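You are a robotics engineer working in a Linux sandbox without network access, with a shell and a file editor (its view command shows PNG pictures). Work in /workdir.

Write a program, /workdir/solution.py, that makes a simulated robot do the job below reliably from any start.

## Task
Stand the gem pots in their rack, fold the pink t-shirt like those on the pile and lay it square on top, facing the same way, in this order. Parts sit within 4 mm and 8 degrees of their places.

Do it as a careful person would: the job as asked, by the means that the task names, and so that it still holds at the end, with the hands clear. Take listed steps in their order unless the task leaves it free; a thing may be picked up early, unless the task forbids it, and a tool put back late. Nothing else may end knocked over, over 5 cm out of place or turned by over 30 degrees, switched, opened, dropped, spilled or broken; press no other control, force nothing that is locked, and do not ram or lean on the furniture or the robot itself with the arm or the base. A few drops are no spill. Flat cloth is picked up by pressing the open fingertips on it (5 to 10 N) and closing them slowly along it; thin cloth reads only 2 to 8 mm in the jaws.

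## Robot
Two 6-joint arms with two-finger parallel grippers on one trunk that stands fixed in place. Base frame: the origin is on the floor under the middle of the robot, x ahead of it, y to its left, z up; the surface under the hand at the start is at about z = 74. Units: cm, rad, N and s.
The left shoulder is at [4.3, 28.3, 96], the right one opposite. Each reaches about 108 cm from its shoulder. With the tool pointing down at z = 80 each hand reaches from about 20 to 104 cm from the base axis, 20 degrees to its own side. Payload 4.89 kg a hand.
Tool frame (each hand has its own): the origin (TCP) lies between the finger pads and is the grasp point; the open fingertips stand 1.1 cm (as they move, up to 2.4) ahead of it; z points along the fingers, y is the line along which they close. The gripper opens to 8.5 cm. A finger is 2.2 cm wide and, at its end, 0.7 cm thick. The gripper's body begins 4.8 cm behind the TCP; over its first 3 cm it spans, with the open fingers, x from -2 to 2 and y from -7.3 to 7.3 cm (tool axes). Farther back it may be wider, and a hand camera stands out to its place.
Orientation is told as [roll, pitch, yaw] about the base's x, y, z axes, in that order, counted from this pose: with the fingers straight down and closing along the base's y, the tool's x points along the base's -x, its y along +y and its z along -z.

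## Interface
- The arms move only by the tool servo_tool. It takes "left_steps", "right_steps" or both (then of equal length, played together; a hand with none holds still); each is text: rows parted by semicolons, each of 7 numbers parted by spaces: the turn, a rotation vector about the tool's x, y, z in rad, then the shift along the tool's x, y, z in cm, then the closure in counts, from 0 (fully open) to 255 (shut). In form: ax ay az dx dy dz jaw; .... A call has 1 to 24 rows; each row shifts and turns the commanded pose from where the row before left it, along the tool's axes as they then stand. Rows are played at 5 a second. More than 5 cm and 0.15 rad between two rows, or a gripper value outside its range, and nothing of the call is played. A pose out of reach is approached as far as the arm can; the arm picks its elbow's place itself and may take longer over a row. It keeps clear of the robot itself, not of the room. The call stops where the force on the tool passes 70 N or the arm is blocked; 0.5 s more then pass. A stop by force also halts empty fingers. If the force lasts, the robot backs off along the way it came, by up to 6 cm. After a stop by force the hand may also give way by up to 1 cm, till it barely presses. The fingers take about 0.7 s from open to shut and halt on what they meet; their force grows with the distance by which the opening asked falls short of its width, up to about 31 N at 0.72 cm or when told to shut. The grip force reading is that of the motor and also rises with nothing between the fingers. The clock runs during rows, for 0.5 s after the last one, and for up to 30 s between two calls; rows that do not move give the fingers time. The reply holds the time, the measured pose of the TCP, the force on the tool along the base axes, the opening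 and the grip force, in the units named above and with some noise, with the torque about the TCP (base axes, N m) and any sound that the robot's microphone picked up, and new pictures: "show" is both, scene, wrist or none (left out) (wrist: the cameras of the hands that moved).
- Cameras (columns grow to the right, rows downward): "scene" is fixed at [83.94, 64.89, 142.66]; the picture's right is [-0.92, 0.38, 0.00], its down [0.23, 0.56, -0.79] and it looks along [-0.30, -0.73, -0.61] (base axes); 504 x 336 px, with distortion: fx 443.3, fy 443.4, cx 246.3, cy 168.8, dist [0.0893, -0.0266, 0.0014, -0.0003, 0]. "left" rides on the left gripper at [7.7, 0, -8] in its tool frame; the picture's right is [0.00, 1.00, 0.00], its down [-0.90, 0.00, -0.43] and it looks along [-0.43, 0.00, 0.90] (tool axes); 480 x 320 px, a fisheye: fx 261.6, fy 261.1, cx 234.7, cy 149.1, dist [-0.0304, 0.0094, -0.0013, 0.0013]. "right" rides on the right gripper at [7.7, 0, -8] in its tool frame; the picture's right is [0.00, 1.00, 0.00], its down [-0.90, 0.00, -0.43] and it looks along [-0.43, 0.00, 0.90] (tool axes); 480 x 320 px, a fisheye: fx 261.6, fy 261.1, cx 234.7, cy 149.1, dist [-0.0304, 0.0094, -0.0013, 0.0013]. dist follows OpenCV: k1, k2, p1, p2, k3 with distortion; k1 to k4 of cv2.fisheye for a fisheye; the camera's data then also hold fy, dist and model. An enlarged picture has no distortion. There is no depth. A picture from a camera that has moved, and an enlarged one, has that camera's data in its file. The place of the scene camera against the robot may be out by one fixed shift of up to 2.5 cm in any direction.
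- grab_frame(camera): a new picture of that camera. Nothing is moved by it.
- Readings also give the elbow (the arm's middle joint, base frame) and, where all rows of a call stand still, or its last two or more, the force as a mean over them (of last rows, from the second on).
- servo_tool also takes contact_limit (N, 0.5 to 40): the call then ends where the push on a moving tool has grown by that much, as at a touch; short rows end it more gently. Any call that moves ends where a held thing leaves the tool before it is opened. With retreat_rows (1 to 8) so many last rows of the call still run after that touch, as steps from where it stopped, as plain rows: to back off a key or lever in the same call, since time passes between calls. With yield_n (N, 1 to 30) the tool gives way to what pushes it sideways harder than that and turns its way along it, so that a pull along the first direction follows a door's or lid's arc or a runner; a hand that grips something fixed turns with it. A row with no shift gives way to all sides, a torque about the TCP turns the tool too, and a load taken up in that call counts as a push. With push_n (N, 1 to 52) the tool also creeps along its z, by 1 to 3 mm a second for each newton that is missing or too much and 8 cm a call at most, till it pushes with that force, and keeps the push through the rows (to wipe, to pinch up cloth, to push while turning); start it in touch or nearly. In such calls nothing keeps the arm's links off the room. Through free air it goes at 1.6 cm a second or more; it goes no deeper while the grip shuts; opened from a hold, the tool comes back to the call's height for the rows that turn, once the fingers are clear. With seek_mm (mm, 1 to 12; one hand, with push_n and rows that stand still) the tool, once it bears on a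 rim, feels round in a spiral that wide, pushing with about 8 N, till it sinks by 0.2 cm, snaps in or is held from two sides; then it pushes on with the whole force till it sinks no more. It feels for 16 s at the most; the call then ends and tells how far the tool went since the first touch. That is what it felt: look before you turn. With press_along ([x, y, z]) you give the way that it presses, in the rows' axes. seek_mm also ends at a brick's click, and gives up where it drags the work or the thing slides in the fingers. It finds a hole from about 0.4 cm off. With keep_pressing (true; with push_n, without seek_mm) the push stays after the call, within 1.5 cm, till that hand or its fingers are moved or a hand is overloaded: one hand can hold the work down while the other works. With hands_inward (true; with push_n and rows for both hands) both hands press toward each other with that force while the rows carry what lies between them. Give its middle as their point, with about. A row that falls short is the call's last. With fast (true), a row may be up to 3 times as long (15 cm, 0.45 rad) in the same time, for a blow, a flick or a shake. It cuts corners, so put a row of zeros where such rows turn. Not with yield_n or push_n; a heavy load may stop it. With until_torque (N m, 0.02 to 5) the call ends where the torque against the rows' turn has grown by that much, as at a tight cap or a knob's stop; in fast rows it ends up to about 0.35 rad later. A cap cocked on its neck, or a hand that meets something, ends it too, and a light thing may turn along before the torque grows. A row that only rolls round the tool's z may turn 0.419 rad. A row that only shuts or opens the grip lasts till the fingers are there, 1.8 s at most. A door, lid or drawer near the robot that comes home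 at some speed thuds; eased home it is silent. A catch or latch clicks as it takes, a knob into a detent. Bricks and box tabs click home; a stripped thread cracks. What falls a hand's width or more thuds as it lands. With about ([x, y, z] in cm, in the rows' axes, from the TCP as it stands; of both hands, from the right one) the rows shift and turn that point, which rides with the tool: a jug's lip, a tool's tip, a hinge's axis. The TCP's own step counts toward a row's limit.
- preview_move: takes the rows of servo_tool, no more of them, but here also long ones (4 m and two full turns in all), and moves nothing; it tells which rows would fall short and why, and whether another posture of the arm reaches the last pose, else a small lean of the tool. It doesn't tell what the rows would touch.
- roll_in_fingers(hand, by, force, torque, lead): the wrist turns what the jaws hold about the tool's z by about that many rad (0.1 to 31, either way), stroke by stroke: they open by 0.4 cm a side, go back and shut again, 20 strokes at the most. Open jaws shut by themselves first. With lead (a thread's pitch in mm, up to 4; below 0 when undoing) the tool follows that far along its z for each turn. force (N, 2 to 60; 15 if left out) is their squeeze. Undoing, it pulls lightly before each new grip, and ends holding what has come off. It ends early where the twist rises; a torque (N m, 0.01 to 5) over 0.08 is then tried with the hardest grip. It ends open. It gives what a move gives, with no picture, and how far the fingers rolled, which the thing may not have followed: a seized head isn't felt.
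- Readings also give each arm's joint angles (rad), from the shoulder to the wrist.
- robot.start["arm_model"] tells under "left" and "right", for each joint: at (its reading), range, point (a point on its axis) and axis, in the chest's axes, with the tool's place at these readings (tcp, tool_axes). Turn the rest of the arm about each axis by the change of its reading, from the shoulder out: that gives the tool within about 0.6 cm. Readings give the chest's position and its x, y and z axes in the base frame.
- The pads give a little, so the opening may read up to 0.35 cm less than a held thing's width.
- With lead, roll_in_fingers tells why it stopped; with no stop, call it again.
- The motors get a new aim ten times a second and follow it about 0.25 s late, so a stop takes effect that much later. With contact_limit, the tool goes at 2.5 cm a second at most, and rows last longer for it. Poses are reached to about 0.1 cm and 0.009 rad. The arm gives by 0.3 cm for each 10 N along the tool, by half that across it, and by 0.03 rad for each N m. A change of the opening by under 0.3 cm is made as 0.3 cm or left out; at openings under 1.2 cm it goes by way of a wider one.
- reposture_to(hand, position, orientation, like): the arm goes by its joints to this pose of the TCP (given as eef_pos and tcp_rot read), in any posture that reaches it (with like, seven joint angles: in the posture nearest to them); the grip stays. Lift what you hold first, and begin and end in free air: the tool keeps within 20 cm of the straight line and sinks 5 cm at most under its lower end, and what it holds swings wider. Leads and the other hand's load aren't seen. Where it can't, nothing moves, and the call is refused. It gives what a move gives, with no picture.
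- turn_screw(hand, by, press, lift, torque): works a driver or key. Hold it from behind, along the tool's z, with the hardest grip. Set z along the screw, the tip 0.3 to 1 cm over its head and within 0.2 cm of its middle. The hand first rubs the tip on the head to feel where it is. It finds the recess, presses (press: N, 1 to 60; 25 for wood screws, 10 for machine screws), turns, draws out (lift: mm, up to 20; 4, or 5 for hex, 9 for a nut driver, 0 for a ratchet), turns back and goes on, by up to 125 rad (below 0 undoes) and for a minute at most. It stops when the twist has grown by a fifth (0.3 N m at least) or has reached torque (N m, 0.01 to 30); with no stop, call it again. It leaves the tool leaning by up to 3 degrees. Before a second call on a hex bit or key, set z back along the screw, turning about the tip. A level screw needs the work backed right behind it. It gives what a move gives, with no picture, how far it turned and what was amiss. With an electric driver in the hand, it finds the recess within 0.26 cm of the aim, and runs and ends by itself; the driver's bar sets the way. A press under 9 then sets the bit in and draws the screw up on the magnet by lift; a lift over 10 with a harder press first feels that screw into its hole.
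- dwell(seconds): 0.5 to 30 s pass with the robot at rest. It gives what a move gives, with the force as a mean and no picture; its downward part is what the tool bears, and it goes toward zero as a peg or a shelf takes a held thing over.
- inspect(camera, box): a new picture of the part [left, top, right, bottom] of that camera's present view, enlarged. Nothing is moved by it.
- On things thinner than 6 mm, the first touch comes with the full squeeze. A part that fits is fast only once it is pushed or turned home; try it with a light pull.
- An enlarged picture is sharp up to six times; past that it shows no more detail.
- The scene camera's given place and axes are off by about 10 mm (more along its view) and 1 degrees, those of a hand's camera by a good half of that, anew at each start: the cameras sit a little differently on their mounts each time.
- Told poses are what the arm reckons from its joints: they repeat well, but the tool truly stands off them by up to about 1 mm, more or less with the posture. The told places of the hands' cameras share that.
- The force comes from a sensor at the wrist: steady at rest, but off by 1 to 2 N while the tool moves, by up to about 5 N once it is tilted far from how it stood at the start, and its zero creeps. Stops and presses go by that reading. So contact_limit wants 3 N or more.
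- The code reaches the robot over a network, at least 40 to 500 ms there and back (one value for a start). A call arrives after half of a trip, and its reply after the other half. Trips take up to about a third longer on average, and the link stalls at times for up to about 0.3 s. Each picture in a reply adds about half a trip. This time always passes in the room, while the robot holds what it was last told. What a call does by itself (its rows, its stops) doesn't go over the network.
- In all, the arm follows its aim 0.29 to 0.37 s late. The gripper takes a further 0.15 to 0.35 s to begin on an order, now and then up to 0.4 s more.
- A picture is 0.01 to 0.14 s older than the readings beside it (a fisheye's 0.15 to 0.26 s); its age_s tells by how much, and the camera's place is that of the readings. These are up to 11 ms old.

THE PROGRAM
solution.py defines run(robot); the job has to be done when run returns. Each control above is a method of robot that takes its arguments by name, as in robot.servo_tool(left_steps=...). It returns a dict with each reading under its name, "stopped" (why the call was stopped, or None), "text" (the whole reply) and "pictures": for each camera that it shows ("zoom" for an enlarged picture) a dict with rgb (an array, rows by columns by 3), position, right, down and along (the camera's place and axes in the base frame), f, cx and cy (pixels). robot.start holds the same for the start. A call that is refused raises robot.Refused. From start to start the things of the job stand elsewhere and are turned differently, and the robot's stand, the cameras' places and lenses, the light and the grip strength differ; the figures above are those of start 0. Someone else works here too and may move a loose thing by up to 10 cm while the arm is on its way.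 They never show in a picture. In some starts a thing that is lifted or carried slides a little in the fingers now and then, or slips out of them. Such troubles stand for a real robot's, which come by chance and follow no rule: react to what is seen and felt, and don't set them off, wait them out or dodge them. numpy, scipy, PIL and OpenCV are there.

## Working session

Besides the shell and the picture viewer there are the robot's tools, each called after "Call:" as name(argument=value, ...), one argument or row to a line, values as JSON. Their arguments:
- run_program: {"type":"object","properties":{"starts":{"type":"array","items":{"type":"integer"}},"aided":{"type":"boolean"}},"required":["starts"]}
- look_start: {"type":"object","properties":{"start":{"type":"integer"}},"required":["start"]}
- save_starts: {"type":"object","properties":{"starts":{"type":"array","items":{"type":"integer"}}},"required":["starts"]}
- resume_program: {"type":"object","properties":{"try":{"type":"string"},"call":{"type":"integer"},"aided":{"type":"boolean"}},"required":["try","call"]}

Start 0 reads:
time_s: 0.0
left_eef_pos: [62.24, 21.38, 108.76]
left_tcp_rot: [0.0, 0.0, 0.0]
left_force: [0.0, 0.0, 0.0]
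left_wrist_torque: [0.0, 0.0, 0.0]
left_opening: 8.52
left_grip_force: 0.1
left_joint angles: [0.126, 0.223, 0.0, 1.461, 1.686, 1.571, 0.126]
left_elbow: [15.29, 40.1, 137.4]
right_eef_pos: [63.54, -25.15, 100.65]
right_tcp_rot: [-0.002, 0.0, 0.002]
right_force: [0.0, 0.0, 0.0]
right_wrist_torque: [0.0, 0.0, 0.0]
right_opening: 8.52
right_grip_force: 0.2
right_joint angles: [0.059, 0.265, 0.0, 1.62, 1.887, 1.573, 0.058]
right_elbow: [17.09, -40.59, 136.99]
chest position: [-0.0, 0.01, 95.99]
chest axes: [[1.0, 0.0, 0.0], [0.0, 1.0, 0.0], [0.0, 0.0, 1.0]]
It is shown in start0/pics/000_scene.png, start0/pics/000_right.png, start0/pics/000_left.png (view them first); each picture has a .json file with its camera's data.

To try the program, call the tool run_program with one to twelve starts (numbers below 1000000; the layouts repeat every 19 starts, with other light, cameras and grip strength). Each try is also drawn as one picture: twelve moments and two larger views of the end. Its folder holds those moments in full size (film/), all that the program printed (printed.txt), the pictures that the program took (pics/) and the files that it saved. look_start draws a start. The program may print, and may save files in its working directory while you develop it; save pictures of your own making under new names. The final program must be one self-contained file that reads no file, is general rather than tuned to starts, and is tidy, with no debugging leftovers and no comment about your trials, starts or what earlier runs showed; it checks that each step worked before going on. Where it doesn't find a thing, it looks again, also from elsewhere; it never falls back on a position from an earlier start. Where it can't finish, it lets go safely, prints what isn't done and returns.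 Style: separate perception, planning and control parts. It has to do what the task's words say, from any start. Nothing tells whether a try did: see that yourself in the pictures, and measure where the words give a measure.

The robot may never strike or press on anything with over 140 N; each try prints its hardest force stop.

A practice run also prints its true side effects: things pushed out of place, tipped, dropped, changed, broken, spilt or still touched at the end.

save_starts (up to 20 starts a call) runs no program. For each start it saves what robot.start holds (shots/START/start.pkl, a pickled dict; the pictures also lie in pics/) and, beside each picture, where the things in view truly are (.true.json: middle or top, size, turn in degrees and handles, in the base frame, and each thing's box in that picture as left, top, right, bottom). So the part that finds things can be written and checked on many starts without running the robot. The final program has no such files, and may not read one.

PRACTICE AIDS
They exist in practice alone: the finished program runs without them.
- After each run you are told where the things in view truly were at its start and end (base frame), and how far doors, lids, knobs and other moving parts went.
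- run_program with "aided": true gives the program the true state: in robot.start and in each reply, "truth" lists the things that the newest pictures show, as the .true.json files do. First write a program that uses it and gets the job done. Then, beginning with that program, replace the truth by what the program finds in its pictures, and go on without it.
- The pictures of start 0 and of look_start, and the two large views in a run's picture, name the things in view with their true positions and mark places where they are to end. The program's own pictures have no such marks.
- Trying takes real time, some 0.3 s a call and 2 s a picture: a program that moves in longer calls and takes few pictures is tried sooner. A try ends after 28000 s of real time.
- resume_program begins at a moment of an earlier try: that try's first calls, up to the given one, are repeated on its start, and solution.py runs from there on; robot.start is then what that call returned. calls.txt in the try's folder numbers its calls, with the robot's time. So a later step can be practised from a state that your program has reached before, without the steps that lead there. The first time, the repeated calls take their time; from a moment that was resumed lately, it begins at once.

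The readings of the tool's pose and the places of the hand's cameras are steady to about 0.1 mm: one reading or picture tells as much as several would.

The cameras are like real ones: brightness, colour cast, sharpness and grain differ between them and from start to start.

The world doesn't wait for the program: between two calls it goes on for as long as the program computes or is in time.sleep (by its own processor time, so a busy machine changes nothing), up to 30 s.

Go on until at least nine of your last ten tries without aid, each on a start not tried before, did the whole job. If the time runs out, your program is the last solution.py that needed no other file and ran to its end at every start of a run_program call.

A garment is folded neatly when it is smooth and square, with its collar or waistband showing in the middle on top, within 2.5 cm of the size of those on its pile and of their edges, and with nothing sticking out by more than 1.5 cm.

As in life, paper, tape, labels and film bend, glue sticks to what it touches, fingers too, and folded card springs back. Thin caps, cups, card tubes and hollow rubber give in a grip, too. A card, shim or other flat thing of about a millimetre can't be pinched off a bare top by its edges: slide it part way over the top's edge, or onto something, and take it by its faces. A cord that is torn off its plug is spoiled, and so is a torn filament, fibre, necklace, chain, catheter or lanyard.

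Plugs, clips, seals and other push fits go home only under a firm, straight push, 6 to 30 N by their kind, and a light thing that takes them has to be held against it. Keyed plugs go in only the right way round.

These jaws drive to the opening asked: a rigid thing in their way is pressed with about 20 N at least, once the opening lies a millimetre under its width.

```bash
cd /workdir; ls -laR . | head -50; cat start0/pics/*.json; nproc; free -g; python3 -V; python3 -c "import cv2, scipy, numpy; print(cv2.__version__, scipy.__version__, numpy.__version__)"; pip list 2>/dev/null
```

```text
.:
total 16
drwxr-xr-x  4 agent agent 4096 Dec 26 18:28 .
drwxr-xr-x 22 root  root  4096 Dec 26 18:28 ..
drwxr-xr-x  2 agent agent 4096 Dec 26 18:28 pics
drwxr-xr-x  3 agent agent 4096 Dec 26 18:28 start0

./pics:
total 8
drwxr-xr-x 2 agent agent 4096 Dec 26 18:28 .
drwxr-xr-x 4 agent agent 4096 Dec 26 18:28 ..

./start0:
total 12
drwxr-xr-x 3 agent agent 4096 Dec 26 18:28 .
drwxr-xr-x 4 agent agent 4096 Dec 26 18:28 ..
drwxr-xr-x 2 agent agent 4096 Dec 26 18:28 pics

./start0/pics:
total 636
drwxr-xr-x 2 agent agent   4096 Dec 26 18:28 .
drwxr-xr-x 3 agent agent   4096 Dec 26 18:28 ..
-rw-r--r-- 1 agent agent    270 Jan  1  1970 000_left.json
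-rw-r--r-- 1 agent agent 181535 Jan  1  1970 000_left.png
-rw-r--r-- 1 agent agent    273 Jan  1  1970 000_right.json
-rw-r--r-- 1 agent agent 190792 Jan  1  1970 000_right.png
-rw-r--r-- 1 agent agent    275 Jan  1  1970 000_scene.json
-rw-r--r-- 1 agent agent 249867 Jan  1  1970 000_scene.png
{"position": [54.55, 21.4, 116.79], "right": [0.0009, 1.0, -0.0001], "down": [0.9031, -0.0008, 0.4296], "along": [0.4296, -0.0005, -0.9031], "f": 261.6, "cx": 234.7, "cy": 149.1, "fy": 261.1, "dist": [-0.0304, 0.0094, -0.0013, 0.0013], "model": "fisheye", "age_s": 0.21}{"position": [55.94, -25.13, 108.66], "right": [-0.0004, 1.0, -0.0011], "down": [0.9027, 0.0009, 0.4302], "along": [0.4302, -0.0007, -0.9027], "f": 261.6, "cx": 234.7, "cy": 149.1, "fy": 261.1, "dist": [-0.0304, 0.0094, -0.0013, 0.0013], "model": "fisheye", "age_s": 0.192}{"position": [83.94, 64.89, 142.66], "right": [-0.9247, 0.3807, 0.0], "down": [0.2318, 0.5631, -0.7932], "along": [-0.3019, -0.7335, -0.6089], "f": 443.3, "cx": 246.3, "cy": 168.8, "fy": 443.4, "dist": [0.0893, -0.0266, 0.0014, -0.0003, 0], "model": "radial", "age_s": 0.056}2
               total        used        free      shared  buff/cache   available
Mem:               3           0           3           0           0           3
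Swap:              0           0           0
Python 3.13.15
4.12.0 1.16.1 2.3.5
```

View /workdir/start0/pics/000_scene.png

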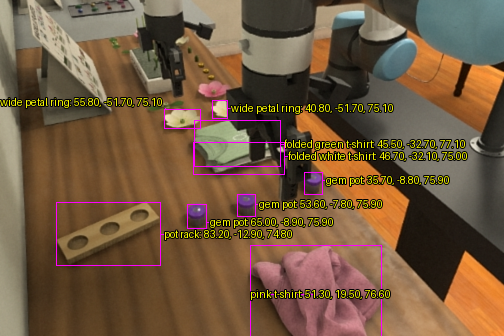

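View /workdir/start0/pics/000_right.png

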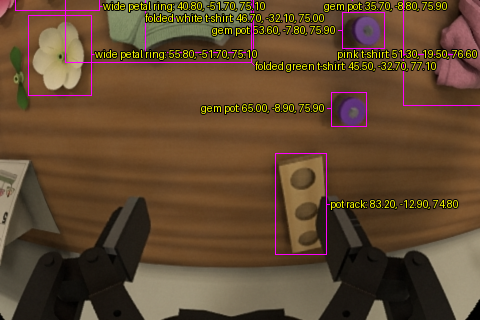

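View /workdir/start0/pics/000_left.png

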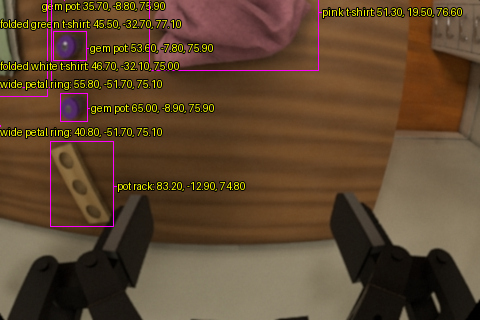

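Call:
save_starts(
  starts=[0,1,2,3,4,5,6,7,8,9,10,11,12,13,14,15,16,17,18],
)

```text
shots/0: start.pkl, pics/000_scene.true.json, pics/000_right.true.json, pics/000_left.true.json
shots/1: start.pkl, pics/000_scene.true.json, pics/000_right.true.json, pics/000_left.true.json
shots/2: start.pkl, pics/000_scene.true.json, pics/000_right.true.json, pics/000_left.true.json
shots/3: start.pkl, pics/000_scene.true.json, pics/000_right.true.json, pics/000_left.true.json
shots/4: start.pkl, pics/000_scene.true.json, pics/000_right.true.json, pics/000_left.true.json
shots/5: start.pkl, pics/000_scene.true.json, pics/000_right.true.json, pics/000_left.true.json
shots/6: start.pkl, pics/000_scene.true.json, pics/000_right.true.json, pics/000_left.true.json
shots/7: start.pkl, pics/000_scene.true.json, pics/000_right.true.json, pics/000_left.true.json
shots/8: start.pkl, pics/000_scene.true.json, pics/000_right.true.json, pics/000_left.true.json
shots/9: start.pkl, pics/000_scene.true.json, pics/000_right.true.json, pics/000_left.true.json
shots/10: start.pkl, pics/000_scene.true.json, pics/000_right.true.json, pics/000_left.true.json
shots/11: start.pkl, pics/000_scene.true.json, pics/000_right.true.json, pics/000_left.true.json
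shots/12: start.pkl, pics/000_scene.true.json, pics/000_right.true.json, pics/000_left.true.json
shots/13: start.pkl, pics/000_scene.true.json, pics/000_right.true.json, pics/000_left.true.json
shots/14: start.pkl, pics/000_scene.true.json, pics/000_right.true.json, pics/000_left.true.json
shots/15: start.pkl, pics/000_scene.true.json, pics/000_right.true.json, pics/000_left.true.json
shots/16: start.pkl, pics/000_scene.true.json, pics/000_right.true.json, pics/000_left.true.json
shots/17: start.pkl, pics/000_scene.true.json, pics/000_right.true.json, pics/000_left.true.json
shots/18: start.pkl, pics/000_scene.true.json, pics/000_right.true.json, pics/000_left.true.json
```

Call:
look_start(
  start=1,
)

```text
time_s: 0.0
left_eef_pos: [69.54, 36.5, 102.95]
left_tcp_rot: [-0.004, 0.0, 0.002]
left_force: [0.0, 0.0, 0.0]
left_wrist_torque: [0.0, 0.0, 0.0]
left_opening: 8.51
left_grip_force: 0.0
left_joint angles: [-0.126, 0.34, 0.0, 1.459, 1.798, 1.567, -0.124]
left_elbow: [20.19, 43.11, 136.11]
right_eef_pos: [63.73, -27.44, 102.69]
right_tcp_rot: [0.0, 0.0, 0.0]
right_force: [0.0, 0.0, 0.0]
right_wrist_torque: [0.0, 0.0, 0.0]
right_opening: 8.51
right_grip_force: 0.1
right_joint angles: [0.021, 0.243, 0.0, 1.595, 1.838, 1.571, 0.021]
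right_elbow: [16.19, -41.11, 137.3]
chest position: [0.0, 0.0, 95.99]
chest axes: [[1.0, 0.0, 0.0], [0.0, 1.0, 0.0], [0.0, 0.0, 1.0]]
pictures: runs/002_start1/pics/000_scene.png, runs/002_start1/pics/000_right.png, runs/002_start1/pics/000_left.png
```

```bash
cd /workdir; ls -R shots/0 runs; cat shots/0/pics/000_scene.true.json; echo; python3 -c "
import pickle
d=pickle.load(open('shots/0/start.pkl','rb'))
for k,v in d.items():
    if k=='pictures':
        for c,p in v.items(): print(c,{a:(b if a!='rgb' else b.shape) for a,b in p.items()})
    else: print(k,repr(v))
"
```

```text
runs:
002_start1

runs/002_start1:
pics

runs/002_start1/pics:
000_left.json
000_left.png
000_right.json
000_right.png
000_scene.json
000_scene.png

shots/0:
pics
start.pkl

shots/0/pics:
000_left.json
000_left.png
000_left.true.json
000_right.json
000_right.png
000_right.true.json
000_scene.json
000_scene.png
000_scene.true.json
{"time_s": 0.0, "things": [{"name": "pot rack", "centre": [83.2, -12.9, 74.8], "size": [20.0, 6.8, 1.7], "yaw": 13.0, "tilt": 0, "foot_top_z": [74.0, 75.7], "box": [56, 202, 160, 265]}, {"name": "gem pot", "centre": [35.7, -8.8, 75.9], "size": [4.0, 4.0, 3.8], "yaw": -45.0, "tilt": 0, "foot_top_z": [74.0, 77.8], "box": [304, 172, 322, 194]}, {"name": "gem pot", "centre": [53.6, -7.8, 75.9], "size": [4.0, 4.0, 3.8], "yaw": -96.0, "tilt": 0, "foot_top_z": [74.0, 77.8], "box": [237, 194, 255, 216]}, {"name": "gem pot", "centre": [65.0, -8.9, 75.9], "size": [4.0, 4.0, 3.8], "yaw": 172.0, "tilt": 0, "foot_top_z": [74.0, 77.8], "box": [187, 204, 206, 228]}, {"name": "pink t-shirt", "centre": [51.3, 19.5, 76.6], "corners": [[40.8, 24.6, 74.5], [43.4, 13.2, 76.3], [59.8, 9.0, 74.7], [56.2, 29.8, 74.8]], "top_z": 81.3, "own_corners": [[52.9, 18.6, 74.1], [50.4, 24.8, 74.1],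 [48.8, 28.7, 74.5], [56.7, 11.3, 74.1]], "lies_open": 0.24, "neck": [52.9, 30.9, 74.1], "box": [250, 245, 381, 340]}, {"name": "folded green t-shirt", "centre": [45.5, -32.7, 77.1], "size": [18.9, 22.9, 2.1], "yaw": -86.0, "tilt": 0, "foot_top_z": [76.1, 78.2], "box": [194, 120, 280, 166]}, {"name": "folded white t-shirt", "centre": [46.7, -32.1, 75.0], "size": [18.9, 22.9, 2.1], "yaw": -89.0, "tilt": 0, "foot_top_z": [73.8, 76.2], "box": [193, 142, 284, 174]}, {"name": "wide petal ring", "centre": [55.8, -51.7, 75.1], "size": [10.9, 10.3, 2.3], "yaw": -90.0, "tilt": 0, "foot_top_z": [74.0, 76.3], "box": [164, 109, 200, 128]}, {"name": "wide petal ring", "centre": [40.8, -51.7, 75.1], "size": [10.9, 10.3, 2.3], "yaw": -80.0, "tilt": 0, "foot_top_z": [74.0, 76.3], "box": [212, 100, 227, 118]}]}
stopped None
text 'time_s: 0.0\nleft_eef_pos: [62.24, 21.38, 108.76]\nleft_tcp_rot: [0.0, 0.0, 0.0]\nleft_force: [0.0, 0.0, 0.0]\nleft_wrist_torque: [0.0, 0.0, 0.0]\nleft_opening: 8.52\nleft_grip_force: 0.1\nleft_joint angles: [0.126, 0.223, 0.0, 1.461, 1.686, 1.571, 0.126]\nleft_elbow: [15.29, 40.1, 137.4]\nright_eef_pos: [63.54, -25.15, 100.65]\nright_tcp_rot: [-0.002, 0.0, 0.002]\nright_force: [0.0, 0.0, 0.0]\nright_wrist_torque: [0.0, 0.0, 0.0]\nright_opening: 8.52\nright_grip_force: 0.2\nright_joint angles: [0.059, 0.265, 0.0, 1.62, 1.887, 1.573, 0.058]\nright_elbow: [17.09, -40.59, 136.99]\nchest position: [-0.0, 0.01, 95.99]\nchest axes: [[1.0, 0.0, 0.0], [0.0, 1.0, 0.0], [0.0, 0.0, 1.0]]'
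time_s 0.0
left_eef_pos [62.24, 21.38, 108.76]
left_tcp_rot [0.0, 0.0, 0.0]
left_force [0.0, 0.0, 0.0]
left_wrist_torque [0.0, 0.0, 0.0]
left_opening 8.52
left_grip_force 0.1
left_joint angles [0.126, 0.223, 0.0, 1.461, 1.686, 1.571, 0.126]
left_elbow [15.29, 40.1, 137.4]
right_eef_pos [63.54, -25.15, 100.65]
right_tcp_rot [-0.002, 0.0, 0.002]
right_force [0.0, 0.0, 0.0]
right_wrist_torque [0.0, 0.0, 0.0]
right_opening 8.52
right_grip_force 0.2
right_joint angles [0.059, 0.265, 0.0, 1.62, 1.887, 1.573, 0.058]
right_elbow [17.09, -40.59, 136.99]
chest position [-0.0, 0.01, 95.99]
chest axes [[1.0, 0.0, 0.0], [0.0, 1.0, 0.0], [0.0, 0.0, 1.0]]
scene {'position': array([ 83.94,  64.89, 142.66]), 'right': array([-0.9247,  0.3807,  0.    ]), 'down': array([ 0.2318,  0.5631, -0.7932]), 'along': array([-0.3019, -0.7335, -0.6089]), 'f': 443.3, 'cx': 246.3, 'cy': 168.8, 'fy': 443.4, 'dist': array([ 0.0893, -0.0266,  0.0014, -0.0003,  0.    ]), 'model': 'radial', 'age_s': 0.056, 'rgb': (336, 504, 3)}
right {'position': array([ 55.94, -25.13, 108.66]), 'right': array([-4.0e-04,  1.0e+00, -1.1e-03]), 'down': array([9.027e-01, 9.000e-04, 4.302e-01]), 'along': array([ 4.302e-01, -7.000e-04, -9.027e-01]), 'f': 261.6, 'cx': 234.7, 'cy': 149.1, 'fy': 261.1, 'dist': array([-0.0304,  0.0094, -0.0013,  0.0013]), 'model': 'fisheye', 'age_s': 0.192, 'rgb': (320, 480, 3)}
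left {'position': array([ 54.55,  21.4 , 116.79]), 'right': array([ 9.e-04,  1.e+00, -1.e-04]), 'down': array([ 9.031e-01, -8.000e-04,  4.296e-01]), 'along': array([ 4.296e-01, -5.000e-04, -9.031e-01]), 'f': 261.6, 'cx': 234.7, 'cy': 149.1, 'fy': 261.1, 'dist': array([-0.0304,  0.0094, -0.0013,  0.0013]), 'model': 'fisheye', 'age_s': 0.21, 'rgb': (320, 480, 3)}
arm_model {'left': {'at': [0.12566, 0.2241, 0.0, 1.46084, 1.68512, 1.57062, 0.12601], 'range': [[-2.96706, 2.96706], [-1.65806, 1.95477], [0.0, 0.0], [0.03491, 2.86234], [-1.15192, 4.76475], [-2.96706, 2.96706], [-3.05433, 3.05433]], 'point': [[6.0, 42.0, 0.0], [4.27, 28.31, 0.0], [4.27, 28.31, 0.0], [15.29, 40.12, 41.44], [53.92, 35.24, 36.97], [52.33, 22.64, 36.97], [62.25, 21.38, 26.97]], 'axis': [[0.0, 0.0, -1.0], [0.1254, 0.9921, 0.0], [0.0, 0.0, 0.0], [0.1254, 0.9921, 0.0], [-0.1254, -0.9921, 0.0], [0.9921, -0.1254, 0.0001], [-0.0001, 0.0002, 1.0]], 'slides': [False, False, False, False, False, False, False], 'tcp': [62.25, 21.38, 12.76], 'tool_axes': [[-1.0, -0.0003, -0.0001], [-0.0003, 1.0, -0.0002], [0.0001, -0.0002, -1.0]]}, 'right': {'at': [0.05969, 0.26599, 0.0, 1.61984, 1.88635, 1.57202, 0.05829], 'range': [[-2.96706, 2.96706], [-1.65806, 1.95477], [0.0, 0.0], [0.03491, 2.86234], [-1.15192, 4.76475], [-2.96706, 2.96706], [-3.05433, 3.05433]], 'point': [[6.0, -42.0, 0.0], [5.18, -28.22, 0.0], [5.18, -28.22, 0.0], [17.11, -40.63, 41.01], [54.32, -38.41, 28.86], [53.56, -25.73, 28.86], [63.55, -25.15, 18.86]], 'axis': [[0.0, 0.0, 1.0], [-0.0597, 0.9982, 0.0], [0.0, 0.0, 0.0], [-0.0597, 0.9982, 0.0], [0.0597, -0.9982, 0.0], [-0.9982, -0.0597, -0.0005], [0.0006, -0.0011, -1.0]], 'slides': [False, False, False, False, False, False, False], 'tcp': [63.55, -25.16, 4.66], 'tool_axes': [[-1.0, -0.0014, -0.0006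], [-0.0014, 1.0, -0.0011], [0.0006, -0.0011, -1.0]]}}
```

```bash
cd /workdir; mkdir -p view; python3 -c "
import cv2, numpy as np
for cam in ['scene','left','right']:
  for part,(a,b) in enumerate([(0,9),(9,19)]):
    ims=[]
    for i in range(a,b):
        im=cv2.imread(f'shots/{i}/pics/000_{cam}.png'); cv2.putText(im,str(i),(5,25),0,0.9,(0,255,255),2); ims.append(im)
    while len(ims)%3: ims.append(ims[0]*0)
    cv2.imwrite(f'view/{cam}_{part}.png',np.vstack([np.hstack(ims[i:i+3]) for i in range(0,len(ims),3)]))
"
```

```text
(no output)
```

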